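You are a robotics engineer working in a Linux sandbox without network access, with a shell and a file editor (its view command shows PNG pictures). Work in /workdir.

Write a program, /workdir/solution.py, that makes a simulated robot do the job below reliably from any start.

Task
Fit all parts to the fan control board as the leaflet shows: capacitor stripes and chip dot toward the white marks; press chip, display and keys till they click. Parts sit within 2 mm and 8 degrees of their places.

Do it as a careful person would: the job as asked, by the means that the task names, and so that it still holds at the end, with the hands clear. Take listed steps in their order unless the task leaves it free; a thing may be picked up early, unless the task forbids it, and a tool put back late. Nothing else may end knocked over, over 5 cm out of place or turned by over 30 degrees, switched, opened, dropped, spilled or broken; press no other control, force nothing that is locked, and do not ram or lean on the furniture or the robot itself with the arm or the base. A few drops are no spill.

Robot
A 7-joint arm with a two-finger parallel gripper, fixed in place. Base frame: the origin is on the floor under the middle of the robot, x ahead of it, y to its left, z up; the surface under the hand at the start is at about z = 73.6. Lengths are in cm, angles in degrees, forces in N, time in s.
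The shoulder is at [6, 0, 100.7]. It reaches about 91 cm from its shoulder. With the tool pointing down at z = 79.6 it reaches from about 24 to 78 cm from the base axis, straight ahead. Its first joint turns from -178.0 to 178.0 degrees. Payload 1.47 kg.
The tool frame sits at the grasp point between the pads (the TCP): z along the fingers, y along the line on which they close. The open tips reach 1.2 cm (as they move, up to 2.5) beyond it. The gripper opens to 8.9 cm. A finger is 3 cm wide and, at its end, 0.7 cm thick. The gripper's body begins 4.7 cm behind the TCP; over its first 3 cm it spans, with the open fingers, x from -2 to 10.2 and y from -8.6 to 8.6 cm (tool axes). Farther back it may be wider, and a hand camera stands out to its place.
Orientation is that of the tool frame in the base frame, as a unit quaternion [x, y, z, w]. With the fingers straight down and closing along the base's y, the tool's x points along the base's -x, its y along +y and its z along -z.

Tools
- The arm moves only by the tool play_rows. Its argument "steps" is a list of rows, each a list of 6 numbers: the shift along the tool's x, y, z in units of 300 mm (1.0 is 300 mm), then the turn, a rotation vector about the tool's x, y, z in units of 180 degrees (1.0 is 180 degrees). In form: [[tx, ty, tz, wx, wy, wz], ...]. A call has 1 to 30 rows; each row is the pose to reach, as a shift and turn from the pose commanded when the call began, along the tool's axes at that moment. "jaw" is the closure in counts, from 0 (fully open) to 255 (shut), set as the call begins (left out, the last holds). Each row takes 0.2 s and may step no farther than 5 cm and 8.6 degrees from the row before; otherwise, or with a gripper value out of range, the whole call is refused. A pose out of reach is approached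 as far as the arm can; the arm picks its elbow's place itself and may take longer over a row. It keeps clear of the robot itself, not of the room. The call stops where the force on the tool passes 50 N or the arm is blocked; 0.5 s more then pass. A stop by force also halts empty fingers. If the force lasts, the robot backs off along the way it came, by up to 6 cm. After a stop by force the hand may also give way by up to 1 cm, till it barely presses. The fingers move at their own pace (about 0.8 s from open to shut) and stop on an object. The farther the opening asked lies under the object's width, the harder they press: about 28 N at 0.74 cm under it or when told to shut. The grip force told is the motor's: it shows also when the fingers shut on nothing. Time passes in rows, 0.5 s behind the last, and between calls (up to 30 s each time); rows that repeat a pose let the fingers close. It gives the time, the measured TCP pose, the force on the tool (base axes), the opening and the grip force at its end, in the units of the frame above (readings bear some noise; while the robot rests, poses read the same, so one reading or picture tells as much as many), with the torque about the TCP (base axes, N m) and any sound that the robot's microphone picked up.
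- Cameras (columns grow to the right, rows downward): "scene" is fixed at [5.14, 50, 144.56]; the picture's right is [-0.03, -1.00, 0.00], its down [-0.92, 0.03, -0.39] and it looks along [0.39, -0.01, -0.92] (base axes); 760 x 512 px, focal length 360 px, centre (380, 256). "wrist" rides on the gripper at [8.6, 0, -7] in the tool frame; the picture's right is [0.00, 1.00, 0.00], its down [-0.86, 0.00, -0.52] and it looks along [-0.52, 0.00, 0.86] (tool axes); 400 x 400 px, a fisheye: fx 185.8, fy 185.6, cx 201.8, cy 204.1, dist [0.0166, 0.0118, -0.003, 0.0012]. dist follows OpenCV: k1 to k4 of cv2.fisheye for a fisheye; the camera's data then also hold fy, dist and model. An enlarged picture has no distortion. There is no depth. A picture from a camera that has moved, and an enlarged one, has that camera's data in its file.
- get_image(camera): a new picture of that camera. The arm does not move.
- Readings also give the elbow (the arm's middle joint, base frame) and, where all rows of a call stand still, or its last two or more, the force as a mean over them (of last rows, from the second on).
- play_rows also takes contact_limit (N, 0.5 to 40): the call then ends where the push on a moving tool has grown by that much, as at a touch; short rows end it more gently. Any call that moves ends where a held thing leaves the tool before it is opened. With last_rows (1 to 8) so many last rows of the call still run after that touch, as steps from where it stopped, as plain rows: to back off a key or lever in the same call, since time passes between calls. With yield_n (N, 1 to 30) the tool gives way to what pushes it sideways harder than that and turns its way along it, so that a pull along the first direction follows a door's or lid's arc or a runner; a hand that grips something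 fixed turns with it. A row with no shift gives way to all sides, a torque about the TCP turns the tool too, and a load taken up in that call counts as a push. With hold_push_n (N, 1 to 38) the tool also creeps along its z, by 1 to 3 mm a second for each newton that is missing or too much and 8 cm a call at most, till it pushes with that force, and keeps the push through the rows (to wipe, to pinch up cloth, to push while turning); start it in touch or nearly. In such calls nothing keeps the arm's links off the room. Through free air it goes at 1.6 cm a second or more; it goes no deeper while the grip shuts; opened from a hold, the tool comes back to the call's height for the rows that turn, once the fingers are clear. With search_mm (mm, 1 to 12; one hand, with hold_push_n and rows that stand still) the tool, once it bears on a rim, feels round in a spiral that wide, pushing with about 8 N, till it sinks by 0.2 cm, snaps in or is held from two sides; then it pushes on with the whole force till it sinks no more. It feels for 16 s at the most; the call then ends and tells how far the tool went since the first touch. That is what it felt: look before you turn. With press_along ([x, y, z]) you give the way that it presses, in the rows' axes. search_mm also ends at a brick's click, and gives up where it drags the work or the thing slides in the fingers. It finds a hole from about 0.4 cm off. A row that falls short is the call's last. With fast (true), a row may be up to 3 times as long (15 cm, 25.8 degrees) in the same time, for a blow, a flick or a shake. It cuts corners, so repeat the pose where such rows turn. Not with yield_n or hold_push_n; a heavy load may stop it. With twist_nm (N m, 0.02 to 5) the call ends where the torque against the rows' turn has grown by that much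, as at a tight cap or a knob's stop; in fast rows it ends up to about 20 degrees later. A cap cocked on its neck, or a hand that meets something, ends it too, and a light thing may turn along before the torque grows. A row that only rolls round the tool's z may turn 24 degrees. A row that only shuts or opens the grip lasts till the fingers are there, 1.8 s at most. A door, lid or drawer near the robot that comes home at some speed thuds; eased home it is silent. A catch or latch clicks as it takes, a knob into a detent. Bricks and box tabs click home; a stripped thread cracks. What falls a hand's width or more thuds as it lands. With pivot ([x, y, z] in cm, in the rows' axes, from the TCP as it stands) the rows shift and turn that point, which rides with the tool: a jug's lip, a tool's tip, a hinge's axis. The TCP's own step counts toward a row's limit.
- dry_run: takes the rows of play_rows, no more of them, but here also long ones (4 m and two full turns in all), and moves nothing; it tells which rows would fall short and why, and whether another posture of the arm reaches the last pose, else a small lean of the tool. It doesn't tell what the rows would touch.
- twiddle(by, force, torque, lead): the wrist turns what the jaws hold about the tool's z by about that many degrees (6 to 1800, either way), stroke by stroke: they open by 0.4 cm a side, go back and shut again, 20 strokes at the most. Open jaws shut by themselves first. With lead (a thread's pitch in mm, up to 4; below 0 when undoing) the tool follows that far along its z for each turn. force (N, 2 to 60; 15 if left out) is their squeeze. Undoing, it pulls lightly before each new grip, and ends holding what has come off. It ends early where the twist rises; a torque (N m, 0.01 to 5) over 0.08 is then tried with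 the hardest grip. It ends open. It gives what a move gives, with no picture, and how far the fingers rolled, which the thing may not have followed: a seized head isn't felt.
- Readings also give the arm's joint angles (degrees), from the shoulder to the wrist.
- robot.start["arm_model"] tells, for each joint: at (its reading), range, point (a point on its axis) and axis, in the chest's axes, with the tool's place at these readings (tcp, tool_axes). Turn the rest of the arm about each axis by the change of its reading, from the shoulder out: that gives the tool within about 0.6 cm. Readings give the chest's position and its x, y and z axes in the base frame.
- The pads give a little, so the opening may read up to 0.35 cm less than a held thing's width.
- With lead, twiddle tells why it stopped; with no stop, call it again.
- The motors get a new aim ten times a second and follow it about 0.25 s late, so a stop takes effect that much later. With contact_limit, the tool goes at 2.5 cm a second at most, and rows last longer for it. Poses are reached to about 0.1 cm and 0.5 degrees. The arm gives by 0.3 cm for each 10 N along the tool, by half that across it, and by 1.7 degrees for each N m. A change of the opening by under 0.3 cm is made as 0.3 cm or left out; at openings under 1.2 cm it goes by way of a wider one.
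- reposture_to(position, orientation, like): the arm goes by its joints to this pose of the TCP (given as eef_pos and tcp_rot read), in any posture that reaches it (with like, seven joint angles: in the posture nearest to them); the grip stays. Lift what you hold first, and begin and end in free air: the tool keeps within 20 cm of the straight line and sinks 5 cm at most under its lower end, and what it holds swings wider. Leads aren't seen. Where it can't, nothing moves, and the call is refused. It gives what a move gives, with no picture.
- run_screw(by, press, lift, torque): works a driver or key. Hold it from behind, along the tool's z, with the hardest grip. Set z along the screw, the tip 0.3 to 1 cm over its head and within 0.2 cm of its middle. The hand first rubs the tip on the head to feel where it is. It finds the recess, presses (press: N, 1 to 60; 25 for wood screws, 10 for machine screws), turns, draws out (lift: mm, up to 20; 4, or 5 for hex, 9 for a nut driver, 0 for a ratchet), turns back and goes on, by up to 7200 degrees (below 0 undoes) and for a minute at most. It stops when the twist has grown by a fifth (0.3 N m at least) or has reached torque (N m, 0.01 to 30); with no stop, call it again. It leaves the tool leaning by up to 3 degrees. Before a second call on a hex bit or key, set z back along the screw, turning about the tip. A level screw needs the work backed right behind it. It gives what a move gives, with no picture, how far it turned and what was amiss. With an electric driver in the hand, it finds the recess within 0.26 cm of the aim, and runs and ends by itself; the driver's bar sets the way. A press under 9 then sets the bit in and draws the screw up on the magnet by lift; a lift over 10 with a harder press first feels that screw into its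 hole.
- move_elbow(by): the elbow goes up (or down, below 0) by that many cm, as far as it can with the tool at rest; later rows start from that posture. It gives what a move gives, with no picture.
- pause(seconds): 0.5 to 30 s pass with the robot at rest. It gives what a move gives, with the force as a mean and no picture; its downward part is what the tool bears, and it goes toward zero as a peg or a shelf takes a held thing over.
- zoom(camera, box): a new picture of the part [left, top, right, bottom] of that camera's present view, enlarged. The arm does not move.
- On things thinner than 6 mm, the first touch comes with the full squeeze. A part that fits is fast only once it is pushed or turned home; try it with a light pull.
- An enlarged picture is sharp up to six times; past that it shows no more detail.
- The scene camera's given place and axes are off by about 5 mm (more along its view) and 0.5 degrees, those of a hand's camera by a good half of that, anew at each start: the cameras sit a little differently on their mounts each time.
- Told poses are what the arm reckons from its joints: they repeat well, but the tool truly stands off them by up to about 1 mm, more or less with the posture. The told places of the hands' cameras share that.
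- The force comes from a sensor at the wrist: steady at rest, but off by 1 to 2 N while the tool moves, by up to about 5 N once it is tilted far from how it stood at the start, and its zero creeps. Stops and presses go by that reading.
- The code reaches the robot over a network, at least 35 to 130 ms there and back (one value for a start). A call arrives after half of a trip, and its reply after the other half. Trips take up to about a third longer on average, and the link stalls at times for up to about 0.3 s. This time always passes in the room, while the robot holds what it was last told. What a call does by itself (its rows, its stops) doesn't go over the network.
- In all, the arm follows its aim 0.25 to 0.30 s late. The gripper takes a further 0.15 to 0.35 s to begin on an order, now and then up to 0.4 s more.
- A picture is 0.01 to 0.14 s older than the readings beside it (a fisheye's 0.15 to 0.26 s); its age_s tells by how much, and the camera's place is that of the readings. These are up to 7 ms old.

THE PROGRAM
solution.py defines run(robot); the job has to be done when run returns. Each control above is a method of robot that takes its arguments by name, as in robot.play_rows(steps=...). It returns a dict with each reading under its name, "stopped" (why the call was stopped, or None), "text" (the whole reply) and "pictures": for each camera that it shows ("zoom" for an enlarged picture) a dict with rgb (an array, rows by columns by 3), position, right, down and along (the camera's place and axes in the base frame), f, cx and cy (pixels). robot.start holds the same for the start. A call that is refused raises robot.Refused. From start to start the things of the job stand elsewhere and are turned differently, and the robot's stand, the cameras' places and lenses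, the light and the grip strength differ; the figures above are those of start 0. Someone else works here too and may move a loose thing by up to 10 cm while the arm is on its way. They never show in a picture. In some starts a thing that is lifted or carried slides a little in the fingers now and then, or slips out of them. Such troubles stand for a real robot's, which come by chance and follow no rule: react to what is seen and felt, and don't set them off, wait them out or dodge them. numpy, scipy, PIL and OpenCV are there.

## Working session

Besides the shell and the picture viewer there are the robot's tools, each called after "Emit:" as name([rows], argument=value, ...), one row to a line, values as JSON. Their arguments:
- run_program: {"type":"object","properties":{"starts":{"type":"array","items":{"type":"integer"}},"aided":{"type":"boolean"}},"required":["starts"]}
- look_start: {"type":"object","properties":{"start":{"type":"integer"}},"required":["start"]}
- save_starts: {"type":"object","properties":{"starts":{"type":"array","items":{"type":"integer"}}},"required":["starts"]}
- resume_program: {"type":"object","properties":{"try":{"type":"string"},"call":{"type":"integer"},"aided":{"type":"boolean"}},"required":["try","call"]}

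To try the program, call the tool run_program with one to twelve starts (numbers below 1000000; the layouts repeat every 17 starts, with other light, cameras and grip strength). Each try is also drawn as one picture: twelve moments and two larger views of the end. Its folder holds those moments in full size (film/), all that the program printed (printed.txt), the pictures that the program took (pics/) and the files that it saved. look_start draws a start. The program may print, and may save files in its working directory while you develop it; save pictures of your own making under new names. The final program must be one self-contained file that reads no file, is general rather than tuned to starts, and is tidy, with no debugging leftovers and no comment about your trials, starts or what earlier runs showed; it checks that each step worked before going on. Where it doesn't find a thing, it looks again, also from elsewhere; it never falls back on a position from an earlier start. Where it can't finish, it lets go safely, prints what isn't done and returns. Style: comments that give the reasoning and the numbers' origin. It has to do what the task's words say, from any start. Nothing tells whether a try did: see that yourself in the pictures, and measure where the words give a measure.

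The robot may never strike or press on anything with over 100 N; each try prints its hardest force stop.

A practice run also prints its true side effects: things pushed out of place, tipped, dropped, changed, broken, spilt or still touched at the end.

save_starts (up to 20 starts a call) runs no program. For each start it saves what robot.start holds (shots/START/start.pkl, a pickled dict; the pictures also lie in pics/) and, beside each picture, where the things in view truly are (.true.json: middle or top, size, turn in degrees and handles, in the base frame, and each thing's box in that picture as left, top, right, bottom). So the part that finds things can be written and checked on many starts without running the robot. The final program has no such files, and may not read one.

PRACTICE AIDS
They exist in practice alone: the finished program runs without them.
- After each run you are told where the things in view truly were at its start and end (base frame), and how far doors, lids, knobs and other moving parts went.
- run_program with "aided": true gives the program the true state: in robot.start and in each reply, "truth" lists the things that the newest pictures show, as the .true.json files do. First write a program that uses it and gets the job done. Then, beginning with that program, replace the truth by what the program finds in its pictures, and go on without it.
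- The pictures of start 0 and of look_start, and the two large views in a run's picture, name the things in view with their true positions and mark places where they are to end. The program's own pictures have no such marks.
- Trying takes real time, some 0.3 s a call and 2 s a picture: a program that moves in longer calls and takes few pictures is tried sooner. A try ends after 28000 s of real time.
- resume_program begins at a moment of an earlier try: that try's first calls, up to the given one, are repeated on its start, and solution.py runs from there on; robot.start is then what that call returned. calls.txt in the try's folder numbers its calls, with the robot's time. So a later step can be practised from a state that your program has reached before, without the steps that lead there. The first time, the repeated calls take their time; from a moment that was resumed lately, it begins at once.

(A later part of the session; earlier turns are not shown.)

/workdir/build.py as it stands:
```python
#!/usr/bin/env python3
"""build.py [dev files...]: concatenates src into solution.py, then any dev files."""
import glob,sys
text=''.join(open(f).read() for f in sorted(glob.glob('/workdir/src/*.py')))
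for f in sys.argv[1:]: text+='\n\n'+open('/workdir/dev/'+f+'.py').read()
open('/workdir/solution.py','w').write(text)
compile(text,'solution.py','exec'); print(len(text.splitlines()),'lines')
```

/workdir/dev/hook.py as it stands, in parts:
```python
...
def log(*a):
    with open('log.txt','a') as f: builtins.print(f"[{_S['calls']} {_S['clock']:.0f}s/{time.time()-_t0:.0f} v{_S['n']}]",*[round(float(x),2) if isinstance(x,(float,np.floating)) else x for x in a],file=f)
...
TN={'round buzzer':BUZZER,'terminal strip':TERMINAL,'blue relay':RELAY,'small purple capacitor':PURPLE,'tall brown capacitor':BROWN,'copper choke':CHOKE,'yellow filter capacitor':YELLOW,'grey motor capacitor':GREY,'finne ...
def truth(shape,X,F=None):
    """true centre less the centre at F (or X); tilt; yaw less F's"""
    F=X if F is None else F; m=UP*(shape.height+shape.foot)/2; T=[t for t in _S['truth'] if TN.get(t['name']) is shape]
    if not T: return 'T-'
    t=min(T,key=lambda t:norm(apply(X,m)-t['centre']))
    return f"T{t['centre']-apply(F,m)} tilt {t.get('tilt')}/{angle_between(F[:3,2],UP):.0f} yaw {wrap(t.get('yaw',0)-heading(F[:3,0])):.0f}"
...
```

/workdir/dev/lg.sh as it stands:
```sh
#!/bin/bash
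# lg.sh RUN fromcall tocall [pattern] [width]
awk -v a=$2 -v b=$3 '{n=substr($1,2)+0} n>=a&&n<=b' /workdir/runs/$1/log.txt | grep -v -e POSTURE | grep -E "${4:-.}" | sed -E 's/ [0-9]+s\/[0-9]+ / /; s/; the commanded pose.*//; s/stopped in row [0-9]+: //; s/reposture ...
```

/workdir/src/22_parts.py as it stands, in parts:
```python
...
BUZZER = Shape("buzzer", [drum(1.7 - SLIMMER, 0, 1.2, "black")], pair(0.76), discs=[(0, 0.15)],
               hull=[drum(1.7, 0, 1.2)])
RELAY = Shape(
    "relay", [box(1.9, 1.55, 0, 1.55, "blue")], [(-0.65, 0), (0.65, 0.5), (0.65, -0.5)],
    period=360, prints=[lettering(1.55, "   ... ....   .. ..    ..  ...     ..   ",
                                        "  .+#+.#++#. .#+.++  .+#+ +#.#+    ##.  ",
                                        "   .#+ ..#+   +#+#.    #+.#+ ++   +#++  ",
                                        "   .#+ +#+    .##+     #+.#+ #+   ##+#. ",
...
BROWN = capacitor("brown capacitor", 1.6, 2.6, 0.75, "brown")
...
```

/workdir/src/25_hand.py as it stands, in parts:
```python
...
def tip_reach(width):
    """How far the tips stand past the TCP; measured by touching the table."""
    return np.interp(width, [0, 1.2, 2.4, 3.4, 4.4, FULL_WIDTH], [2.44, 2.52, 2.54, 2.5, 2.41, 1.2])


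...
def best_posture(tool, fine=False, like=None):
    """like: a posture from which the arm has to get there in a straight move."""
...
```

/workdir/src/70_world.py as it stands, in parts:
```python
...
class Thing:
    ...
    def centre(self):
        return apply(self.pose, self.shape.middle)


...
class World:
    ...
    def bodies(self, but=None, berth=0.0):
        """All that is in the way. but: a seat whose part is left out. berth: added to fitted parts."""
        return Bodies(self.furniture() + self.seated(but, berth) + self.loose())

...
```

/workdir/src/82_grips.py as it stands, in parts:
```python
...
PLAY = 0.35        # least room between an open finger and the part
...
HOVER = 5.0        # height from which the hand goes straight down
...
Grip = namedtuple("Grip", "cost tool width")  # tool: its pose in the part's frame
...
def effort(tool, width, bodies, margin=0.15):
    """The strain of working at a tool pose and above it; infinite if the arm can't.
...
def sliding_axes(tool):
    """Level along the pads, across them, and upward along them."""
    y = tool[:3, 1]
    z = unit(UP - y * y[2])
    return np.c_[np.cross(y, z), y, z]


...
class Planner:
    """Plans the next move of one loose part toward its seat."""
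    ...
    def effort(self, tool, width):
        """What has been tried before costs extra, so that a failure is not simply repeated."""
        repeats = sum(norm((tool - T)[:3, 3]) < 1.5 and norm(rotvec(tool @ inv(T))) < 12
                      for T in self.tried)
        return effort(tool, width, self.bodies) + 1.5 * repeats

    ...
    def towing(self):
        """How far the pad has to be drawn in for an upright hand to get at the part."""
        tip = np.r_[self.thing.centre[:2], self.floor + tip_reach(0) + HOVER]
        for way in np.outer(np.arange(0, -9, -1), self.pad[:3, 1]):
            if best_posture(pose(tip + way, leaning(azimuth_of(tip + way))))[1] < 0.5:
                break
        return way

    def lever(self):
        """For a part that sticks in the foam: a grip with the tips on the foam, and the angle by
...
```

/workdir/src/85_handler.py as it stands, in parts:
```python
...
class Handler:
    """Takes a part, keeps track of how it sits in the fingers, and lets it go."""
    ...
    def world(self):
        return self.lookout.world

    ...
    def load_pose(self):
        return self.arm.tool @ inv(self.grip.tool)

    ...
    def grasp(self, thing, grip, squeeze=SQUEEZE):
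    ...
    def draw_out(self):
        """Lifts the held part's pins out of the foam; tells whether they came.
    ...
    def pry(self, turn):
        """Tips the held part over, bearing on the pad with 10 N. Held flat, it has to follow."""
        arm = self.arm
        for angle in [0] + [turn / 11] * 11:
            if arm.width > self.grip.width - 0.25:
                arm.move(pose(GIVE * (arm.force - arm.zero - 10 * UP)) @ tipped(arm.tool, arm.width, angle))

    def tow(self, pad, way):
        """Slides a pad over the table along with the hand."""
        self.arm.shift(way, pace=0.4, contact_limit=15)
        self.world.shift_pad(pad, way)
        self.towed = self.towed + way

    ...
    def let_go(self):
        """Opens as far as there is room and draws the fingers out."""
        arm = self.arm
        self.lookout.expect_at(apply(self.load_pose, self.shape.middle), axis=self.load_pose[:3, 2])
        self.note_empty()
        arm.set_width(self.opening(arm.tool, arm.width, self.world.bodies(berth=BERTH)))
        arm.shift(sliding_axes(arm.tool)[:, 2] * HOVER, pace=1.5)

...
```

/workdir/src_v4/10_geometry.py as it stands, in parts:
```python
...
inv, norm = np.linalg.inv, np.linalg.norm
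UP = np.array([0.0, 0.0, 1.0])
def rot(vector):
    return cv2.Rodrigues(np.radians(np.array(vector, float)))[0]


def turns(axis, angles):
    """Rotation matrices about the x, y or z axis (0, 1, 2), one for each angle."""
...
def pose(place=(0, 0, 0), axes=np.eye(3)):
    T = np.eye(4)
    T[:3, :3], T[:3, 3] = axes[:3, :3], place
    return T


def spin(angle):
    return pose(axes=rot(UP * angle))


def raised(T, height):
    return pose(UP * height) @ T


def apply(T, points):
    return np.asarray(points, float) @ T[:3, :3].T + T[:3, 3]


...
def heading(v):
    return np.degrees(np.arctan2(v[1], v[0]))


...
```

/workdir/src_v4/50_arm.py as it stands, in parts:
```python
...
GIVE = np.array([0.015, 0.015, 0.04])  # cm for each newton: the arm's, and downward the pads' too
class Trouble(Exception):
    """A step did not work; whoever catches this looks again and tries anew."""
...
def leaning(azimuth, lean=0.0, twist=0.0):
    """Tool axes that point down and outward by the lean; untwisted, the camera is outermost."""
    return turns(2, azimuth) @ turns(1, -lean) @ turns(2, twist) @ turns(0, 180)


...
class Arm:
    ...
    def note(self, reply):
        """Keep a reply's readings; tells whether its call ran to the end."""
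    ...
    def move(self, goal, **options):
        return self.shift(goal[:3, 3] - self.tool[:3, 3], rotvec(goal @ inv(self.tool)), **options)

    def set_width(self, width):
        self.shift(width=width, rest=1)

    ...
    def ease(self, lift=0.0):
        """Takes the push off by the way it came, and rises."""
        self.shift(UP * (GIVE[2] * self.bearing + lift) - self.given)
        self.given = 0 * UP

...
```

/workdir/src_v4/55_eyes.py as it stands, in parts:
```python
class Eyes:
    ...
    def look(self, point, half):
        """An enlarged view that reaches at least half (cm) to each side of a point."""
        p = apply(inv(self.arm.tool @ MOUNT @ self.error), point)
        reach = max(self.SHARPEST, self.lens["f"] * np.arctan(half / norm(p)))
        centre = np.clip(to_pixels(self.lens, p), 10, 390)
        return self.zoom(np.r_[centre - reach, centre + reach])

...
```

Emit:
run_program(starts=[11,45,5,10,29], aided=true)

```text
start 11: the program ran to its end; ended at 163 s after 121 calls; force stops 0; side effects: none; picture: runs/031_start11/film.png
truly, at the start (base frame, cm): fan control board middle [39.4, 49.1, 76.1], turned -45.0 degrees; round buzzer middle [23.6, 76.8, 75.8], turned -135.0 degrees; terminal strip middle [15.3, 69.5, 76.0], turned -45.0 degrees; blue relay middle [19.1, 73.3, 76.0], turned -45.0 degrees; blue relay middle [22.8, 69.5, 76.0], turned -45.0 degrees; blue relay middle [26.6, 65.8, 76.0], turned -45.0 degrees; small purple capacitor middle [59.8, 32.4, 76.2], turned 135.0 degrees; small purple capacitor middle [63.6, 28.7, 76.2], turned -45.0 degrees; tall brown capacitor middle [54.7, 41.2, 74.9], turned 40.0 degrees; tall brown capacitor middle [56.1, 36.2, 76.5], turned 135.0 degrees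; yellow filter capacitor middle [6.2, 78.4, 74.6], turned 106.0 degrees; copper choke middle [34.4, 66.0, 74.9], turned 83.0 degrees; finned board cooler middle [37.7, 26.3, 74.9], turned -58.0 degrees; grey motor capacitor middle [44.0, 32.6, 74.8], turned -46.0 degrees; small transformer middle [2.2, 72.2, 75.7], turned 17.0 degrees; long chip middle [22.8, 62.0, 75.5], turned -45.0 degrees
truly, at the end (base frame, cm): fan control board middle [39.4, 49.1, 76.1], turned -45.0 degrees; round buzzer middle [18.3, 72.5, 75.8], turned -121.0 degrees; blue relay middle [23.9, 62.3, 76.0], turned -31.0 degrees; small purple capacitor middle [59.8, 32.4, 76.2], turned 135.0 degrees; small purple capacitor middle [63.6, 28.7, 76.2], turned -45.0 degrees; tall brown capacitor middle [54.7, 41.2, 74.9], turned 40.0 degrees; tall brown capacitor middle [56.1, 36.2, 76.5], turned 135.0 degrees; yellow filter capacitor middle [6.2, 78.4, 74.6], turned 106.0 degrees; copper choke middle [34.4, 66.0, 74.9], turned 83.0 degrees; finned board cooler middle [37.7, 26.3, 74.9], turned -58.0 degrees; grey motor capacitor middle [44.0, 32.6, 74.8], turned -46.0 degrees; small transformer middle [2.2, 72.2, 75.7], turned 17.0 degrees; red key cap middle [25.6, 44.4, 74.6], turned -37.0 degrees; cream key cap middle [52.3, 32.4, 76.0], turned -45.0 degrees; cream key cap middle [56.0, 28.6, 76.0], turned -45.0 degrees; cream key cap middle [59.7, 24.8, 76.0], turned -45.0 degrees
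buzzer: it slipped out of the fingers
CRASH

start 45: the program ran to its end; ended at 158 s after 122 calls; force stops 0; side effects: none; picture: runs/031_start45/film.png
truly, at the start (base frame, cm): fan control board middle [39.4, 49.1, 75.3], turned -45.0 degrees; round buzzer middle [23.6, 76.8, 75.1], turned -135.0 degrees; terminal strip middle [15.3, 69.5, 75.2], turned -45.0 degrees; blue relay middle [19.1, 73.3, 75.2], turned -45.0 degrees; blue relay middle [22.8, 69.5, 75.2], turned -45.0 degrees; blue relay middle [26.6, 65.8, 75.2], turned -45.0 degrees; small purple capacitor middle [59.8, 32.4, 75.5], turned 135.0 degrees; small purple capacitor middle [63.6, 28.7, 75.5], turned -45.0 degrees; tall brown capacitor middle [54.7, 41.2, 74.1], turned 40.0 degrees; tall brown capacitor middle [56.1, 36.2, 75.8], turned 135.0 degrees; yellow filter capacitor middle [6.2, 78.4, 73.9], turned 106.0 degrees; copper choke middle [34.4, 66.0, 74.1], turned 83.0 degrees; finned board cooler middle [37.7, 26.3, 74.1], turned -58.0 degrees; grey motor capacitor middle [44.0, 32.6, 74.0], turned -46.0 degrees; small transformer middle [2.2, 72.2, 75.0], turned 17.0 degrees; long chip middle [22.8, 62.0, 74.8], turned -45.0 degrees
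truly, at the end (base frame, cm): fan control board middle [39.4, 49.1, 75.3], turned -45.0 degrees; round buzzer middle [18.3, 73.2, 75.1], turned -122.0 degrees; blue relay middle [19.1, 65.8, 75.2], turned -32.0 degrees; blue relay middle [23.6, 63.0, 75.2], turned -32.0 degrees; small purple capacitor middle [59.8, 32.4, 75.5], turned 135.0 degrees; small purple capacitor middle [63.6, 28.7, 75.5], turned -45.0 degrees; tall brown capacitor middle [54.7, 41.2, 74.1], turned 40.0 degrees; tall brown capacitor middle [56.1, 36.2, 75.8], turned 135.0 degrees; yellow filter capacitor middle [6.2, 78.4, 73.9], turned 106.0 degrees; copper choke middle [34.4, 66.0, 74.1], turned 83.0 degrees; finned board cooler middle [37.7, 26.3, 74.1], turned -58.0 degrees; grey motor capacitor middle [44.0, 32.6, 74.0], turned -46.0 degrees; small transformer middle [2.2, 72.2, 75.0], turned 17.0 degrees; red key cap middle [25.6, 44.4, 73.9], turned -37.0 degrees; cream key cap middle [52.3, 32.4, 75.3], turned -45.0 degrees; cream key cap middle [56.0, 28.6, 75.3], turned -45.0 degrees
buzzer: it slipped out of the fingers
CRASH

start 5: the program ran to its end; ended at 158 s after 129 calls; force stops 0; side effects: cb buzzer is still touched; picture: runs/031_start5/film.png
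truly, at the start (base frame, cm): fan control board middle [35.6, 41.3, 75.8], turned -48.0 degrees; round buzzer middle [18.2, 67.1, 75.7], turned -166.0 degrees; terminal strip middle [9.7, 59.6, 75.7], turned -42.0 degrees; blue relay middle [13.3, 63.7, 75.8], turned -42.0 degrees; blue relay middle [17.2, 60.2, 75.8], turned -42.0 degrees; blue relay middle [21.2, 56.7, 75.8], turned -42.0 degrees; small purple capacitor middle [56.5, 25.4, 76.0], turned 138.0 degrees; small purple capacitor middle [60.5, 21.9, 76.0], turned -42.0 degrees; tall brown capacitor middle [31.9, 26.0, 74.6], turned -82.0 degrees; tall brown capacitor middle [52.5, 29.0, 76.3], turned 138.0 degrees; yellow filter capacitor middle [6.6, 73.9, 74.4], turned -104.0 degrees; copper choke middle [8.6, 44.8, 74.6], turned 39.0 degrees; finned board cooler middle [69.7, 21.4, 74.6], turned -31.0 degrees; grey motor capacitor middle [50.5, 0.4, 74.5], turned 74.0 degrees; small transformer middle [-1.9, 61.6, 75.5], turned 76.0 degrees; long chip middle [17.6, 52.6, 75.3], turned -42.0 degrees
truly, at the end (base frame, cm): fan control board middle [35.6, 41.3, 75.8], turned -48.0 degrees; round buzzer middle [18.6, 66.8, 81.1], turned -160.0 degrees; terminal strip middle [9.2, 60.4, 75.7], turned -45.0 degrees; blue relay middle [13.1, 64.2, 75.8], turned -45.0 degrees; blue relay middle [16.8, 60.5, 75.8], turned -45.0 degrees; blue relay middle [20.5, 56.8, 75.8], turned -45.0 degrees; small purple capacitor middle [56.5, 25.4, 76.0], turned 138.0 degrees; small purple capacitor middle [60.5, 21.9, 76.0], turned -42.0 degrees; tall brown capacitor middle [31.9, 26.0, 74.6], turned -82.0 degrees; tall brown capacitor middle [52.5, 29.0, 76.3], turned 138.0 degrees; yellow filter capacitor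 middle [6.6, 73.9, 74.4], turned -104.0 degrees; copper choke middle [8.6, 44.8, 74.6], turned 39.0 degrees; finned board cooler middle [69.7, 21.4, 74.6], turned -31.0 degrees; grey motor capacitor middle [50.5, 0.4, 74.5], turned 74.0 degrees; small transformer middle [-1.9, 61.6, 75.5], turned 76.0 degrees; two-digit display middle [13.0, 56.7, 75.5], turned -45.0 degrees
CRASH

start 10: the program ran to its end; ended at 131 s after 91 calls; force stops 0; side effects: none; picture: runs/031_start10/film.png
truly, at the start (base frame, cm): fan control board middle [37.2, 45.8, 75.9], turned -46.0 degrees; round buzzer middle [1.5, 71.4, 74.7], turned -166.0 degrees; terminal strip middle [12.2, 65.9, 75.8], turned -45.0 degrees; blue relay middle [16.0, 69.7, 75.9], turned -45.0 degrees; blue relay middle [19.7, 65.9, 75.9], turned -45.0 degrees; blue relay middle [23.4, 62.1, 75.9], turned -45.0 degrees; small purple capacitor middle [55.2, 30.0, 76.1], turned -79.0 degrees; small purple capacitor middle [60.3, 24.8, 76.1], turned -45.0 degrees; tall brown capacitor middle [38.9, 26.2, 74.7], turned -96.0 degrees; tall brown capacitor middle [52.8, 32.4, 76.4], turned 135.0 degrees; yellow filter capacitor middle [24.4, 81.3, 74.5], turned 50.0 degrees; copper choke middle [14.6, 76.8, 74.7], turned -174.0 degrees; finned board cooler middle [63.1, 11.9, 74.7], turned 121.0 degrees; grey motor capacitor middle [44.4, 13.6, 74.6], turned -149.0 degrees; small transformer middle [8.4, 52.5, 75.6], turned -125.0 degrees; long chip middle [19.6, 58.3, 75.4], turned -45.0 degrees
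truly, at the end (base frame, cm): fan control board middle [37.2, 45.8, 75.9], turned -46.0 degrees; round buzzer middle [1.5, 71.4, 74.7], turned -166.0 degrees; terminal strip middle [12.2, 65.9, 75.8], turned -45.0 degrees; blue relay middle [16.0, 69.7, 75.9], turned -45.0 degrees; blue relay middle [19.7, 65.9, 75.9], turned -45.0 degrees; blue relay middle [23.4, 62.1, 75.9], turned -45.0 degrees; small purple capacitor middle [54.9, 30.3, 76.1], turned -83.0 degrees; small purple capacitor middle [59.5, 24.8, 76.1], turned -51.0 degrees; tall brown capacitor middle [38.4, 27.1, 74.7], turned -107.0 degrees; tall brown capacitor middle [52.7, 32.9, 76.4], turned 130.0 degrees; yellow filter capacitor middle [24.4, 81.3, 74.5], turned 50.0 degrees; copper choke middle [14.6, 76.8, 74.7], turned -174.0 degrees; finned board cooler middle [63.1, 11.9, 74.7], turned 121.0 degrees; grey motor capacitor middle [44.4, 13.6, 74.6], turned -149.0 degrees; small transformer middle [8.4, 52.5, 75.6], turned -125.0 degrees; long chip middle [19.6, 58.3, 75.4], turned -45.0 degrees
purple capacitor: it is not where it was seen
CRASH

start 29: the program ran to its end; ended at 151 s after 119 calls; force stops 0; side effects: cb filter is still touched; picture: runs/031_start29/film.png
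truly, at the start (base frame, cm): fan control board middle [52.6, 8.4, 76.1], turned -96.0 degrees; round buzzer middle [56.6, 43.3, 75.8], turned 112.0 degrees; terminal strip middle [45.9, 39.7, 76.0], turned -87.0 degrees; blue relay middle [51.3, 40.0, 76.0], turned -87.0 degrees; blue relay middle [51.6, 34.7, 76.0], turned -87.0 degrees; blue relay middle [51.9, 29.4, 76.0], turned -87.0 degrees; small purple capacitor middle [54.3, -17.7, 76.3], turned 93.0 degrees; small purple capacitor middle [54.5, -23.0, 76.3], turned -87.0 degrees; tall brown capacitor middle [54.9, -30.6, 74.9], turned -28.0 degrees; tall brown capacitor middle [54.0, -12.4, 76.6], turned 93.0 degrees; yellow filter capacitor middle [57.3, 29.0, 76.3], turned 25.0 degrees; copper choke middle [51.6, 48.0, 74.9], turned 86.0 degrees; finned board cooler middle [70.8, -21.1, 74.9], turned -28.0 degrees; grey motor capacitor middle [45.9, -32.1, 74.8], turned 148.0 degrees; small transformer middle [64.0, 39.5, 75.8], turned -152.0 degrees; long chip middle [46.5, 29.1, 75.6], turned -87.0 degrees
truly, at the end (base frame, cm): fan control board middle [52.6, 8.4, 76.1], turned -96.0 degrees; round buzzer middle [56.7, 43.3, 76.0], turned 120.0 degrees; terminal strip middle [46.0, 39.8, 76.0], turned -87.0 degrees; blue relay middle [51.4, 40.1, 76.0], turned -87.0 degrees; blue relay middle [51.7, 34.8, 76.0], turned -87.0 degrees; blue relay middle [51.9, 29.5, 76.0], turned -87.0 degrees; small purple capacitor middle [54.3, -17.7, 76.3], turned 93.0 degrees; small purple capacitor middle [54.5, -23.0, 76.3], turned -87.0 degrees; tall brown capacitor middle [54.9, -30.6, 74.9], turned -28.0 degrees; tall brown capacitor middle [54.0, -12.4, 76.6], turned 93.0 degrees; yellow filter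 capacitor middle [57.0, 29.7, 81.6], turned 24.0 degrees; copper choke middle [51.6, 48.0, 74.9], turned 86.0 degrees; finned board cooler middle [70.8, -21.1, 74.9], turned -28.0 degrees; grey motor capacitor middle [45.9, -32.1, 74.8], turned 148.0 degrees; small transformer middle [64.0, 39.5, 75.8], turned -152.0 degrees; long chip middle [46.5, 29.2, 75.6], turned -88.0 degrees
CRASH
```

```bash
cd /workdir/dev && for s in 11 10 5 29; do echo == $s; ./lg.sh 031_start$s 60 200 "plan|draw|tow|lever|pry|PRINT|confirm|stopped|load" 150; done
```

```text
== 11
73 v29] plan r79 t0 -> t31 [20.5 45.4 74.5] c2.1 w1.6 lean30/15 tip[-.5 -.8 .8] y[.87 -.5 -.]
77 v30] confirm [-.06 .02 .] rate .54 T[-.03 -.08 -.03] tilt 0/0 yaw -22
84 v30] draw False .01
85 v30] tow [-5.59 -5.72 -.] [-.13 .12 .93] 1.67
87 v30] lever 1.57 44 lean 5.0 [1. . .]
91 v31] confirm [.14 -.12 .] rate .6 T[-.08 -.04 -.03] tilt 0/0 yaw -13
98 v32] pry [-1. -. 5.] [-5. -13. 1.] 27.5 1.67 T[.08 .08 -.03] tilt 0/0 yaw -8
102 v33] pry [-1. -1. 9.] [-19. -20. -1.] 27.5 1.72 T[.23 .21 -.13] tilt 3/8 yaw -9
106 v34] pry [-1. -1. 10.] [-38. -32. -3.] 28.0 1.8 T[.3 .22 -.3] tilt 2/16 yaw -8
108 v34] play_rows heard None stopped the held thing left the tool
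110 v35] pry [-. -1. 1.] [-2. -10. -4.] 20.4 .0 T[-.15 1.14 -1.13] tilt 0/25 yaw -6
111 v35] tow [5.59 5.72 .] [-.22 -.59 .39] .0
116 v35] draw True .46
119 v35] PRINT buzzer: it slipped out of the fingers
== 10
71 v27] plan r58 t0 -> seat c1.1 w1.2 lean0/0 tip[-. -. .4] y[.5 -.87 -.]
75 v28] confirm [-.01 .02 -.] rate .74 T[.06 .1 .18] tilt 0/0 yaw 1
82 v28] draw False -.41
83 v28] tow [. . .] [-.26 .04 .01] 1.23
85 v28] lever 1.82 44 lean .0 [.87 -.5 -.]
89 v29] PRINT purple: it is not where it was seen
== 5
73 v29] plan r68 t0 -> t25 [-1.2 64.6 74.2] c1.2 w1.6 lean5/20 tip[. -.3 .1] y[1. -. .]
77 v30] confirm [-.05 .03 .] rate .52 T[-. -.01 .06] tilt 0/0 yaw -159
84 v30] draw False .96
85 v30] tow [. . .] [.06 -.05 .33] 1.69
87 v30] lever .22 44 lean .0 [1. . .]
91 v31] confirm [-.08 -.06 .] rate .53 T[.08 .05 .16] tilt 0/0 yaw -168
98 v32] pry [-. -. 6.] [23. -19. -1.] 28.0 1.69 T[.07 .04 .18] tilt 0/0 yaw -166
102 v33] pry [-. -. 8.] [-5. -11. -7.] 29.0 1.69 T[.04 .05 -.02] tilt 8/8 yaw -164
106 v34] pry [-1. -1. 9.] [-3. -1. -1.] 28.4 1.69 T[.03 .13 -.17] tilt 16/16 yaw -163
110 v35] pry [. -2. 10.] [-6. -1. 6.] 28.0 1.69 T[-.01 .17 -.25] tilt 24/24 yaw -161
114 v36] pry [-. -. 10.] [-7. -8. 4.] 27.8 1.69 T[.02 .25 -.2] tilt 32/32 yaw -162
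118 v37] pry [-. 1. 10.] [-30. -5. 10.] 27.9 1.69 T[-.01 .26 -.18] tilt 40/40 yaw -163
120 v37] tow [-. -. -.] [.26 1.43 10.4] 1.69
125 v37] draw True .18
129 v38] load [-.06 .05 -.39] [-. 3. .] w 1.69 27.8 sup .7 T[.01 .01 .13] tilt 43/44 yaw -161
== 29
62 v24] plan r59 t0 -> seat c.8 w1.1 lean5/5 tip[-. . .9] y[-. -1. -.]
67 v25] confirm [.02 -.01 .] rate .8 T[-.03 -.07 -.05] tilt 0/0 yaw -0
74 v25] draw False -.49
75 v25] tow [. . .] [.65 -.02 -.2] 1.12
77 v25] lever 1.6 44 lean .0 [-.92 -.39 -.]
81 v26] confirm [-.01 .01 .] rate .81 T[-.02 .02 -.05] tilt 0/0 yaw -0
88 v27] pry [-2. -1. 6.] [-3. 4. 2.] 27.9 1.09 T[.01 .04 -.04] tilt 0/0 yaw 0
92 v28] pry [-. -. 9.] [10. 27. 2.] 27.5 1.12 T[-.01 -.04 -.15] tilt 6/7 yaw -0
96 v29] pry [-. -. 9.] [12. 44. 1.] 28.0 1.12 T[.07 -.05 -.18] tilt 14/15 yaw -0
100 v30] pry [-2. -. 11.] [4. -9. 1.] 27.9 1.09 T[.05 -.02 -.09] tilt 23/24 yaw -0
104 v31] pry [1. . 10.] [4. 14. -1.] 27.6 1.09 T[.09 -.1 -.18] tilt 32/32 yaw -0
108 v32] pry [1. . 10.] [6. 12. -4.] 27.9 1.09 T[.07 -.13 -.14] tilt 40/40 yaw -1
110 v32] tow [-. -. -.] [.01 -.28 11.1] 1.09
115 v32] draw True .01
119 v33] load [.07 .05 -.24] [. 3. -.] w 1.09 28.0 sup .79 T[-.05 -.07 .03] tilt 44/44 yaw 1
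```

```bash
cd /workdir/dev && ls ../runs/025_start11 | grep -v -E "pkl|\.pk" ; for r in 022_start12 023_start12 024_start12 025_start11 026_start11 027_start11 028_start11 028_start79; do echo == $r; ./lg.sh $r 75 125 "pry|twist|wig|turn|rock" 110 | head -7; done; grep -l twist ../src_v*/85* ; grep -n -i -A14 "def pry\|def loosen\|def twist" ../src_v3/85* | head -40
```

```text
calls.txt
film
film.png
log.txt
pics
printed.txt
solution.py
== 022_start12
== 023_start12
== 024_start12
== 025_start11
== 026_start11
123 v36] pry [-. -. 6.] [-12. 5. -.] 21.7 1.67 T[.03 .06 .09] tilt 0/0 y
== 027_start11
97 v32] pry [-. -. 5.] [-14. 6. -1.] 27.7 1.67 T[.03 .02 -.1] tilt 0/0 yaw -118
102 v33] pry [-1. -1. 8.] [-25. -6. -1.] 27.5 1.72 T[.2 .25 -.25] tilt 5/12 yaw -119
== 028_start11
97 v32] pry [-. -1. 5.] [-7. -8. -4.] 27.4 1.67 T[-.09 -.11 -.03] tilt 0/0 yaw -121
101 v33] pry [-. -1. 7.] [-21. 22. -2.] 27.9 1.72 T[-.13 .26 -.1] tilt 1/8 yaw -120
105 v34] pry [-. . 8.] [-8. 17. -3.] 28.2 1.8 T[-.18 .42 -.34] tilt 0/16 yaw -118
109 v35] pry [. . 1.] [-18. 12. -1.] 21.0 .0 T[.83 1.49 -.43] tilt 0/25 yaw -120
== 028_start79
97 v32] pry [-. -. 3.] [-8. 4. -3.] 27.8 1.68 T[-.11 . .01] tilt 0/0 yaw -117
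101 v33] pry [-. -. 5.] [-10. 4. -8.] 28.1 1.68 T[-.11 -.06 -.09] tilt 0/6 yaw -115
105 v34] pry [-. -. 6.] [-14. -3. -6.] 27.8 1.68 T[-.22 -.02 -.22] tilt 0/12 yaw -115
109 v35] pry [-. -. 5.] [-8. 2. -6.] 28.2 1.68 T[-.25 -.1 -.31] tilt 0/18 yaw -115
113 v36] pry [-. -. 6.] [-1. 5. -12.] 28.4 1.68 T[-.29 -.12 -.4] tilt 0/24 yaw -113
117 v37] pry [-1. -. 5.] [-13. -2. -8.] 28.3 1.68 T[-.28 -.14 -.47] tilt 0/30 yaw -112
```

```bash
cd /workdir && for r in 022_start12 023_start12 024_start12 025_start11; do echo == $r; awk '/def draw_out/,/def lift/' runs/$r/solution.py | grep -v '^$' | head -34 | cut -c1-140; done 2>/dev/null | head -120
```

```text
== 022_start12
== 023_start12
    def draw_out(self):
        """Lifts the held part's pins out of the foam; tells whether they came.
        Beside a slit they stick, and the pad (2.4 N, half that by its edge) would come along.
        """
        arm = self.arm
        for height in (0.7, 1.4):
            arm.shift(0.7 * UP, pace=0.3)
            arm.settle()
            if arm.bearing < -0.8:
                arm.shift(-height * UP, pace=0.3, contact_limit=4)
                self.let_go()
                return False
        return True
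    def pry(self):
        """Tips the hand over the corners of its fingers, which hold the pad down with 5 N."""
        arm = self.arm
        side = -np.sign(inv(self.grip.tool)[0, 3])
        for angle in [0] + [side * LEVER_TURN / 8] * 8:
            arm.move(pose(GIVE * (arm.force - arm.zero - 5 * UP)) @ tipped(arm.tool, arm.width, angle))
        arm.ease()
        if not self.draw_out():
            raise Trouble("it sticks in the foam")
    def lift(self, forced=False):
== 024_start12
    def draw_out(self):
        """Lifts the held part's pins out of the foam; tells whether they came.
        Beside a slit they stick, and the pad (2.4 N, half that by its edge) would come along.
        """
        arm = self.arm
        for height in (0.7, 1.4):
            arm.shift(0.7 * UP, pace=0.3)
            arm.settle()
            if arm.bearing < -0.8:
                arm.shift(-height * UP, pace=0.3, contact_limit=4)
                self.let_go()
                return False
        return True
    def pry(self):
        """Tips the hand over the corners of its fingers, which hold the pad down with 5 N."""
        arm = self.arm
        side = -np.sign(inv(self.grip.tool)[0, 3])
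        for angle in [0] + [side * LEVER_TURN / 8] * 8:
            arm.move(pose(GIVE * (arm.force - arm.zero - 5 * UP)) @ tipped(arm.tool, arm.width, angle))
        arm.ease()
        if not self.draw_out():
            raise Trouble("it sticks in the foam")
    def lift(self, forced=False):
== 025_start11
    def draw_out(self):
        """Lifts the held part's pins out of the foam; tells whether they came.
        Beside a slit they stick, and the pad (2.4 N, half that by its edge) would come along.
        """
        arm = self.arm
        for height in (0.7, 1.4):
            arm.shift(0.7 * UP, pace=0.3)
            arm.settle()
            if arm.bearing < -0.8:
                arm.shift(-height * UP, pace=0.3, contact_limit=4)
                self.let_go()
                return False
        return True
    def pry(self):
        """Tips the hand over the corners of its fingers, which hold the pad down with 5 N."""
        arm = self.arm
        side = -np.sign(inv(self.grip.tool)[0, 3])
        for angle in [0] + [side * LEVER_TURN / 8] * 8:
            arm.move(pose(GIVE * (arm.force - arm.zero - 5 * UP)) @ tipped(arm.tool, arm.width, angle))
        arm.ease()
        if not self.draw_out():
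            raise Trouble("it sticks in the foam")
    def lift(self, forced=False):
```

```bash
cd /workdir/dev && cat > x3.py <<'E'
def _unstick(self,thing,place):
    arm=self.arm; planner=Planner(self.world,thing,place)
    if _N==28:
        way=planner.towing(); self.tow(planner.pad,way); self.let_go(); thing.pose=pose(way)@thing.pose
        grip,turn=Planner(self.world,thing,place,self.picks).lever(); self.grasp(thing,grip,squeeze=grip.width)
    else: arm.set_width(0)
    c=self.load_pose[:3,3]; bodies=self.world.bodies()
    def turned(T,a): return pose(c,turns(2,a))@pose(-c)@T
    def room(s):
        for a in range(0,101,5):
            if np.isinf(effort(raised(turned(arm.tool,s*(a+5)),.2),arm.width-2*PLAY,bodies,0)): break
        return a
    R=[room(1),room(-1)]; s=1 if R[0]>=R[1] else -1; total=max(R)
    if thing.roll_known:
        off=(heading(planner.pad[:3,0])-heading(thing.pose[:3,0])+90)%180-90; s=np.sign(off); total=abs(off)
    log('   twist room',R,s,total)
    n=int(total/7.5)+1
    for k,a in enumerate([0]+[s*total/n]*n):
        c=self.load_pose[:3,3]
        arm.move(pose(GIVE*(arm.force-arm.zero-10*UP))@turned(arm.tool,a))
        X=self.load_pose; self.eyes.look(apply(X,self.shape.middle),3)
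        T=[t for t in _S['truth'] if TN.get(t['name']) in(RELAY,BROWN) and t['tilt']<5]; T.sort(key=lambda t:norm(X[:3,3]-t['centre']))
        log('   twist',round(k*a),(arm.force-arm.zero).round(),(100*_S['moment']+np.cross(arm.tool[:3,3]-X[:3,3],arm.force-arm.zero)).round(),arm.width,truth(self.shape,X),T and T[0]['yaw'])
    arm.ease()
    if not self.draw_out(): self.let_go(); raise Trouble('sticks')
Handler.unstick=_unstick
E
cd ..; python3 build.py hook x2 x3
```

```text
2909 lines
```

Emit:
run_program(starts=[11,28,5,10,29], aided=true)

```text
start 11: the program ran to its end; ended at 149 s after 117 calls; force stops 0; side effects: none; picture: runs/032_start11/film.png
truly, at the start (base frame, cm): fan control board middle [39.4, 49.1, 76.1], turned -45.0 degrees; round buzzer middle [23.6, 76.8, 75.8], turned -135.0 degrees; terminal strip middle [15.3, 69.5, 76.0], turned -45.0 degrees; blue relay middle [19.1, 73.3, 76.0], turned -45.0 degrees; blue relay middle [22.8, 69.5, 76.0], turned -45.0 degrees; blue relay middle [26.6, 65.8, 76.0], turned -45.0 degrees; small purple capacitor middle [59.8, 32.4, 76.2], turned 135.0 degrees; small purple capacitor middle [63.6, 28.7, 76.2], turned -45.0 degrees; tall brown capacitor middle [54.7, 41.2, 74.9], turned 40.0 degrees; tall brown capacitor middle [56.1, 36.2, 76.5], turned 135.0 degrees; yellow filter capacitor middle [6.2, 78.4, 74.6], turned 106.0 degrees; copper choke middle [34.4, 66.0, 74.9], turned 83.0 degrees; finned board cooler middle [37.7, 26.3, 74.9], turned -58.0 degrees; grey motor capacitor middle [44.0, 32.6, 74.8], turned -46.0 degrees; small transformer middle [2.2, 72.2, 75.7], turned 17.0 degrees; long chip middle [22.8, 62.0, 75.5], turned -45.0 degrees
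truly, at the end (base frame, cm): fan control board middle [39.4, 49.1, 76.1], turned -45.0 degrees; round buzzer middle [23.5, 77.0, 75.8], turned -177.0 degrees; blue relay middle [18.1, 72.0, 76.0], turned -87.0 degrees; blue relay middle [18.5, 66.7, 76.0], turned -87.0 degrees; small purple capacitor middle [59.8, 32.4, 76.2], turned 135.0 degrees; small purple capacitor middle [63.6, 28.7, 76.2], turned -45.0 degrees; tall brown capacitor middle [54.7, 41.2, 74.9], turned 40.0 degrees; tall brown capacitor middle [56.1, 36.2, 76.5], turned 135.0 degrees; yellow filter capacitor middle [6.1, 81.1, 74.6], turned 93.0 degrees; copper choke middle [34.4, 66.0, 74.9], turned 83.0 degrees; finned board cooler middle [37.7, 26.3, 74.9], turned -58.0 degrees; grey motor capacitor middle [44.0, 32.6, 74.8], turned -46.0 degrees; small transformer middle [2.1, 72.2, 75.7], turned 15.0 degrees; long chip middle [13.1, 66.4, 75.5], turned -86.0 degrees; two-digit display middle [12.7, 71.6, 75.7], turned -82.0 degrees; red key cap middle [25.6, 44.4, 74.6], turned -37.0 degrees
buzzer: sticks
CRASH

start 28: the program ran to its end; ended at 173 s after 149 calls; force stops 0; side effects: none; picture: runs/032_start28/film.png
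truly, at the start (base frame, cm): fan control board middle [39.4, 49.1, 76.1], turned -45.0 degrees; round buzzer middle [23.6, 76.8, 75.8], turned -135.0 degrees; terminal strip middle [15.3, 69.5, 76.0], turned -45.0 degrees; blue relay middle [19.1, 73.3, 76.0], turned -45.0 degrees; blue relay middle [22.8, 69.5, 76.0], turned -45.0 degrees; blue relay middle [26.6, 65.8, 76.0], turned -45.0 degrees; small purple capacitor middle [59.8, 32.4, 76.2], turned 135.0 degrees; small purple capacitor middle [63.6, 28.7, 76.2], turned -45.0 degrees; tall brown capacitor middle [54.7, 41.2, 74.9], turned 40.0 degrees; tall brown capacitor middle [56.1, 36.2, 76.5], turned 135.0 degrees; yellow filter capacitor middle [6.2, 78.4, 74.6], turned 106.0 degrees; copper choke middle [34.4, 66.0, 74.8], turned 83.0 degrees; finned board cooler middle [37.7, 26.3, 74.9], turned -58.0 degrees; grey motor capacitor middle [44.0, 32.6, 74.8], turned -46.0 degrees; small transformer middle [2.2, 72.2, 75.7], turned 17.0 degrees; long chip middle [22.8, 62.0, 75.5], turned -45.0 degrees
truly, at the end (base frame, cm): fan control board middle [39.4, 49.0, 76.1], turned -45.0 degrees; round buzzer middle [18.3, 71.0, 75.8], turned -118.0 degrees; terminal strip middle [12.8, 61.4, 76.0], turned -28.0 degrees; blue relay middle [15.3, 66.1, 76.0], turned -28.0 degrees; blue relay middle [19.9, 63.8, 76.0], turned -23.0 degrees; small purple capacitor middle [59.8, 32.4, 76.2], turned 135.0 degrees; small purple capacitor middle [63.6, 28.7, 76.2], turned -45.0 degrees; tall brown capacitor middle [54.7, 41.2, 74.9], turned 40.0 degrees; tall brown capacitor middle [56.1, 36.2, 76.5], turned 135.0 degrees; yellow filter capacitor middle [6.2, 78.4, 74.6], turned 106.0 degrees; copper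 choke middle [34.4, 66.0, 74.8], turned 83.0 degrees; finned board cooler middle [37.7, 26.3, 74.9], turned -58.0 degrees; grey motor capacitor middle [44.0, 32.6, 74.8], turned -46.0 degrees; small transformer middle [2.2, 72.2, 75.7], turned 17.0 degrees; long chip middle [22.1, 56.6, 75.5], turned -28.0 degrees; two-digit display middle [17.4, 58.9, 75.7], turned -28.0 degrees
buzzer: sticks
CRASH

start 5: the program ran to its end; ended at 167 s after 138 calls; force stops 0; side effects: none; picture: runs/032_start5/film.png
truly, at the start (base frame, cm): fan control board middle [35.6, 41.3, 75.8], turned -48.0 degrees; round buzzer middle [18.2, 67.1, 75.7], turned -166.0 degrees; terminal strip middle [9.7, 59.6, 75.7], turned -42.0 degrees; blue relay middle [13.3, 63.7, 75.8], turned -42.0 degrees; blue relay middle [17.2, 60.2, 75.8], turned -42.0 degrees; blue relay middle [21.2, 56.7, 75.8], turned -42.0 degrees; small purple capacitor middle [56.5, 25.4, 76.0], turned 138.0 degrees; small purple capacitor middle [60.5, 21.9, 76.0], turned -42.0 degrees; tall brown capacitor middle [31.9, 26.0, 74.6], turned -82.0 degrees; tall brown capacitor middle [52.5, 29.0, 76.3], turned 138.0 degrees; yellow filter capacitor middle [6.6, 73.9, 74.4], turned -104.0 degrees; copper choke middle [8.6, 44.8, 74.6], turned 39.0 degrees; finned board cooler middle [69.7, 21.4, 74.6], turned -31.0 degrees; grey motor capacitor middle [50.5, 0.4, 74.5], turned 74.0 degrees; small transformer middle [-1.9, 61.6, 75.5], turned 76.0 degrees; long chip middle [17.6, 52.6, 75.3], turned -42.0 degrees
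truly, at the end (base frame, cm): fan control board middle [35.6, 41.3, 75.8], turned -48.0 degrees; round buzzer middle [18.0, 66.6, 75.8], turned -155.0 degrees; terminal strip middle [11.1, 57.6, 75.7], turned -30.0 degrees; blue relay middle [13.7, 62.3, 75.8], turned -31.0 degrees; blue relay middle [18.3, 59.6, 75.8], turned -30.0 degrees; blue relay middle [23.0, 56.8, 75.8], turned -30.0 degrees; small purple capacitor middle [56.5, 25.4, 76.0], turned 138.0 degrees; small purple capacitor middle [60.5, 21.9, 76.0], turned -42.0 degrees; tall brown capacitor middle [31.9, 26.0, 74.6], turned -82.0 degrees; tall brown capacitor middle [52.5, 29.0, 76.3], turned 138.0 degrees; yellow filter capacitor middle [6.6, 73.9, 74.4], turned -104.0 degrees; copper choke middle [8.6, 44.8, 74.6], turned 39.0 degrees; finned board cooler middle [69.7, 21.4, 74.6], turned -31.0 degrees; grey motor capacitor middle [50.5, 0.4, 74.5], turned 74.0 degrees; small transformer middle [-1.9, 61.6, 75.5], turned 76.0 degrees; long chip middle [20.1, 52.2, 75.3], turned -31.0 degrees
buzzer: sticks
CRASH

start 10: the program ran to its end; ended at 148 s after 103 calls; force stops 0; side effects: none; picture: runs/032_start10/film.png
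truly, at the start (base frame, cm): fan control board middle [37.2, 45.8, 75.9], turned -46.0 degrees; round buzzer middle [1.5, 71.4, 74.7], turned -166.0 degrees; terminal strip middle [12.2, 65.9, 75.8], turned -45.0 degrees; blue relay middle [16.0, 69.7, 75.9], turned -45.0 degrees; blue relay middle [19.7, 65.9, 75.9], turned -45.0 degrees; blue relay middle [23.4, 62.1, 75.9], turned -45.0 degrees; small purple capacitor middle [55.2, 30.0, 76.1], turned -79.0 degrees; small purple capacitor middle [60.3, 24.8, 76.1], turned -45.0 degrees; tall brown capacitor middle [38.9, 26.2, 74.7], turned -96.0 degrees; tall brown capacitor middle [52.8, 32.4, 76.4], turned 135.0 degrees; yellow filter capacitor middle [24.4, 81.3, 74.5], turned 50.0 degrees; copper choke middle [14.6, 76.8, 74.7], turned -174.0 degrees; finned board cooler middle [63.1, 11.9, 74.7], turned 121.0 degrees; grey motor capacitor middle [44.4, 13.6, 74.6], turned -149.0 degrees; small transformer middle [8.4, 52.5, 75.6], turned -125.0 degrees; long chip middle [19.6, 58.3, 75.4], turned -45.0 degrees
truly, at the end (base frame, cm): fan control board middle [37.2, 45.8, 75.9], turned -46.0 degrees; round buzzer middle [1.5, 71.4, 74.7], turned -166.0 degrees; terminal strip middle [12.2, 65.9, 75.8], turned -45.0 degrees; blue relay middle [16.0, 69.7, 75.9], turned -45.0 degrees; blue relay middle [19.7, 65.9, 75.9], turned -45.0 degrees; blue relay middle [23.4, 62.1, 75.9], turned -45.0 degrees; small purple capacitor middle [55.2, 30.0, 76.1], turned -79.0 degrees; small purple capacitor middle [42.1, 40.7, 77.9], turned -47.0 degrees; tall brown capacitor middle [38.9, 26.2, 74.7], turned -96.0 degrees; tall brown capacitor middle [52.8, 32.4, 76.4], turned 135.0 degrees; yellow filter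 capacitor middle [24.4, 81.3, 74.5], turned 50.0 degrees; copper choke middle [14.6, 76.8, 74.7], turned -174.0 degrees; finned board cooler middle [63.1, 11.9, 74.7], turned 121.0 degrees; grey motor capacitor middle [44.4, 13.6, 74.6], turned -149.0 degrees; small transformer middle [8.4, 52.5, 75.6], turned -125.0 degrees; long chip middle [19.6, 58.3, 75.4], turned -45.0 degrees
CRASH

start 29: the program ran to its end; ended at 139 s after 113 calls; force stops 0; side effects: none; picture: runs/032_start29/film.png
truly, at the start (base frame, cm): fan control board middle [52.6, 8.4, 76.1], turned -96.0 degrees; round buzzer middle [56.6, 43.3, 75.8], turned 112.0 degrees; terminal strip middle [45.9, 39.7, 76.0], turned -87.0 degrees; blue relay middle [51.3, 40.0, 76.0], turned -87.0 degrees; blue relay middle [51.6, 34.7, 76.0], turned -87.0 degrees; blue relay middle [51.9, 29.4, 76.0], turned -87.0 degrees; small purple capacitor middle [54.3, -17.7, 76.3], turned 93.0 degrees; small purple capacitor middle [54.5, -23.0, 76.3], turned -87.0 degrees; tall brown capacitor middle [54.9, -30.6, 74.9], turned -28.0 degrees; tall brown capacitor middle [54.0, -12.4, 76.6], turned 93.0 degrees; yellow filter capacitor middle [57.3, 29.0, 76.3], turned 25.0 degrees; copper choke middle [51.6, 48.0, 74.9], turned 86.0 degrees; finned board cooler middle [70.8, -21.1, 74.9], turned -28.0 degrees; grey motor capacitor middle [45.9, -32.1, 74.8], turned 148.0 degrees; small transformer middle [64.0, 39.5, 75.8], turned -152.0 degrees; long chip middle [46.5, 29.1, 75.6], turned -87.0 degrees
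truly, at the end (base frame, cm): fan control board middle [52.6, 8.4, 76.1], turned -96.0 degrees; round buzzer middle [51.9, 42.9, 75.9], turned 133.0 degrees; terminal strip middle [42.8, 36.3, 76.0], turned -69.0 degrees; blue relay middle [47.9, 38.2, 76.0], turned -69.0 degrees; blue relay middle [49.7, 33.2, 76.0], turned -69.0 degrees; blue relay middle [51.6, 28.3, 76.0], turned -69.0 degrees; small purple capacitor middle [54.3, -17.7, 76.3], turned 93.0 degrees; small purple capacitor middle [54.5, -23.0, 76.3], turned -87.0 degrees; tall brown capacitor middle [54.9, -30.6, 74.9], turned -28.0 degrees; tall brown capacitor middle [54.0, -12.4, 76.6], turned 93.0 degrees; yellow filter capacitor middle [56.9, 29.6, 76.2], turned 43.0 degrees; copper choke middle [51.6, 48.0, 74.9], turned 86.0 degrees; finned board cooler middle [70.8, -21.1, 74.9], turned -28.0 degrees; grey motor capacitor middle [45.9, -32.1, 74.8], turned 148.0 degrees; small transformer middle [64.0, 39.5, 75.8], turned -152.0 degrees; long chip middle [46.6, 26.4, 75.6], turned -69.0 degrees
yellow capacitor: sticks
CRASH
```

```bash
cd /workdir/dev && for s in 11 28 5 29; do echo == $s; ./lg.sh 032_start$s 60 200 "twist|stopped" 150 | head -9; done
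```

```text
== 11
85 v30] twist room [35, 50] -1 50
88 v31] twist 0 [-. -. 4.] [-1. 5. 1.] 1.67 T[-.02 -.07 .02] tilt 0/0 yaw -123 -35.0
91 v32] twist -7 [-. -. 6.] [-11. 3. 3.] 1.67 T[-.08 -.01 .14] tilt 0/0 yaw -121 -39.0
94 v33] twist -14 [-. -. 7.] [-. 10. 8.] 1.67 T[-.08 -.03 .04] tilt 0/0 yaw -120 -46.0
97 v34] twist -21 [-. -. 9.] [-12. 3. 3.] 1.67 T[-.09 -.04 .04] tilt 0/0 yaw -121 -54.0
100 v35] twist -29 [-. . 9.] [-13. -5. 1.] 1.67 T[-.06 -.13 .04] tilt 0/0 yaw -121 -61.0
103 v36] twist -36 [-. -. 10.] [-15. 2. -1.] 1.67 T[-.11 -.14 .04] tilt 0/1 yaw -121 -68.0
106 v37] twist -43 [-. -. 10.] [-12. 7. 4.] 1.67 T[-.23 -.18 .02] tilt 0/1 yaw -121 -75.0
109 v38] twist -50 [-. -. 10.] [-1. 8. 10.] 1.67 T[-.13 -.07 .02] tilt 0/1 yaw -121 -82.0
== 28
95 v31] twist room [100, 25] 1 100
98 v32] twist 0 [-. -. 6.] [-10. 20. -.] 1.68 T[.11 .07 .08] tilt 0/0 yaw -116 -32.0
101 v33] twist 7 [-. -1. 7.] [22. 3. -1.] 1.68 T[.05 .07 .06] tilt 0/0 yaw -119 -28.0
104 v34] twist 14 [-. -. 8.] [-17. 12. -7.] 1.68 T[.08 .11 .06] tilt 0/0 yaw -124 -26.0
107 v35] twist 21 [-. -. 9.] [-4. -7. 2.] 1.68 T[.13 .02 .06] tilt 0/0 yaw -136 -27.0
110 v36] twist 29 [. -1. 10.] [4. 8. 3.] 1.68 T[.02 .02 .08] tilt 0/0 yaw -141 -26.0
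113 v37] twist 36 [-. -. 9.] [2. -11. -4.] 1.68 T[.04 .05 .06] tilt 0/0 yaw -146 -26.0
116 v38] twist 43 [. -1. 9.] [-1. -3. 8.] 1.68 T[.03 . .07] tilt 0/0 yaw -158 -27.0
119 v39] twist 50 [-. -1. 10.] [-15. 15. 5.] 1.68 T[.08 -.11 .09] tilt 0/0 yaw -163 -26.0
== 5
85 v30] twist room [100, 100] 1 100
88 v31] twist 0 [-. -1. 3.] [-9. 3. -3.] 1.69 T[.14 -.14 -.46] tilt 2/0 yaw -35 -35.0
91 v32] twist 7 [-. -. 4.] [-8. 5. -2.] 1.69 T[.08 -.08 -.18] tilt 1/1 yaw -37 -31.0
94 v33] twist 14 [-. -. 4.] [-28. 20. -6.] 1.69 T[.05 -.04 .16] tilt 1/0 yaw -44 -30.0
97 v34] twist 21 [-. -1. 7.] [-6. 4. -3.] 1.69 T[.03 .03 .16] tilt 1/0 yaw -52 -30.0
100 v35] twist 29 [-. -1. 8.] [18. 5. -5.] 1.69 T[.07 -.04 .18] tilt 1/1 yaw -58 -30.0
103 v36] twist 36 [-1. -1. 9.] [4. 9. -6.] 1.69 T[.08 -.03 .15] tilt 0/1 yaw -65 -30.0
106 v37] twist 43 [-. -1. 9.] [-1. 3. .] 1.69 T[.09 -.01 .18] tilt 0/0 yaw -73 -30.0
109 v38] twist 50 [-. -1. 9.] [-31. 9. -6.] 1.69 T[.13 -.04 .17] tilt 0/1 yaw -79 -30.0
== 29
75 v25] twist room [100, 100] 1.0 67.1
78 v26] twist 0 [-2. -1. 6.] [2. . 4.] 1.12 T[-.01 -.01 .02] tilt 1/1 yaw 0 -88.0
81 v27] twist 7 [-1. -1. 7.] [-1. 3. -22.] 1.12 T[.04 -.03 .06] tilt 1/0 yaw -0 -81.0
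84 v28] twist 15 [. -1. 8.] [1. -1. -24.] 1.12 T[.03 .02 .07] tilt 1/0 yaw -0 -74.0
87 v29] twist 22 [-4. 4. 9.] [3. . -82.] 1.25 T[-.01 .01 .08] tilt 0/0 yaw -3 -70.0
90 v30] twist 30 [-2. 5. 9.] [1. . -81.] 1.57 T[-.02 .01 .02] tilt 0/0 yaw -10 -70.0
93 v31] twist 37 [-2. 3. 9.] [-5. 3. -79.] 1.84 T[-.01 -.01 .08] tilt 0/1 yaw -18 -70.0
96 v32] twist 45 [-2. 2. 9.] [-5. 3. -74.] 2.11 T[-.01 -.02 .13] tilt 0/0 yaw -26 -70.0
99 v33] twist 52 [-2. 3. 9.] [-5. 5. -70.] 2.32 T[-.01 -.03 .21] tilt 0/0 yaw -33 -70.0
```

```bash
cd /workdir/dev && cat > x3.py <<'E'
def _unstick(self,thing,place):
    arm=self.arm; planner=Planner(self.world,thing,place); pad=planner.pad
    way=planner.towing(); self.tow(pad,way); self.let_go(); thing.pose=pose(way)@thing.pose
    P=Planner(self.world,thing,place,self.picks)
    self.eyes.look(thing.centre,3); T=[t for t in _S['truth'] if TN.get(t['name']) is BUZZER][0]
    across=_N in(11,62,96)
    best=None
    for yaw,lean,tw in product((0,180,10,-10,170,190),(0,5,10),(0,180)):
        axes=leaning(T['yaw']+yaw+90*across,lean); tool=pose([*thing.centre[:2],P.floor+.5*axes[2,0]],axes)@pose([min(lean,1),0,-tip_reach(1.65)])@spin(tw)
        c=best_posture(raised(tool,HOVER))[1]+lean/3+abs((yaw+90)%180-90)/20
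        if best is None or c<best[0]: best=(c,tool,yaw,lean)
    log('   twist grip',best[0],best[2:],T['yaw'])
    self.grasp(thing,Grip(0,inv(thing.pose)@best[1],1.65),squeeze=1.65)
    def show(k):
        X=self.load_pose; self.eyes.look(apply(X,self.shape.middle),3); T=[t for t in _S['truth'] if TN.get(t['name']) is BUZZER]
        log('   twist',k,(arm.force-arm.zero).round(),arm.width,truth(self.shape,X),T and T[0]['centre'][2])
    def rock(a,f):
        c=arm.tip; R=rot(-a*sliding_axes(arm.tool)[:,0])
        arm.move(pose(GIVE*(arm.force-arm.zero-f*UP))@pose(c,R)@pose(-c)@arm.tool)
    if _N in(11,28):
        for _ in range(3): rock(0,8)
        rock(3,8)
        for k in range(10):
            s=(-1)**k
            for _ in range(2 if k==0 else 6): rock(3*s,8)
            show(k)
        self.pry(-35)
    elif _N in(45,62):
        for _ in range(3): rock(0,10)
        for k in range(14):
            rock(2,10); arm.note(arm.robot.pause(seconds=6)); show(k)
            if arm.width<1: break
    else:
        for _ in range(8): rock(0,min(38,arm.bearing+10))
        for k in range(14):
            rock(2,38); show(k)
            if arm.width<1: break
    arm.ease()
    if not self.draw_out(): self.let_go(); raise Trouble('sticks')
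Handler.unstick=_unstick
E
cd ..; python3 build.py hook x2 x3
```

```text
2923 lines
```

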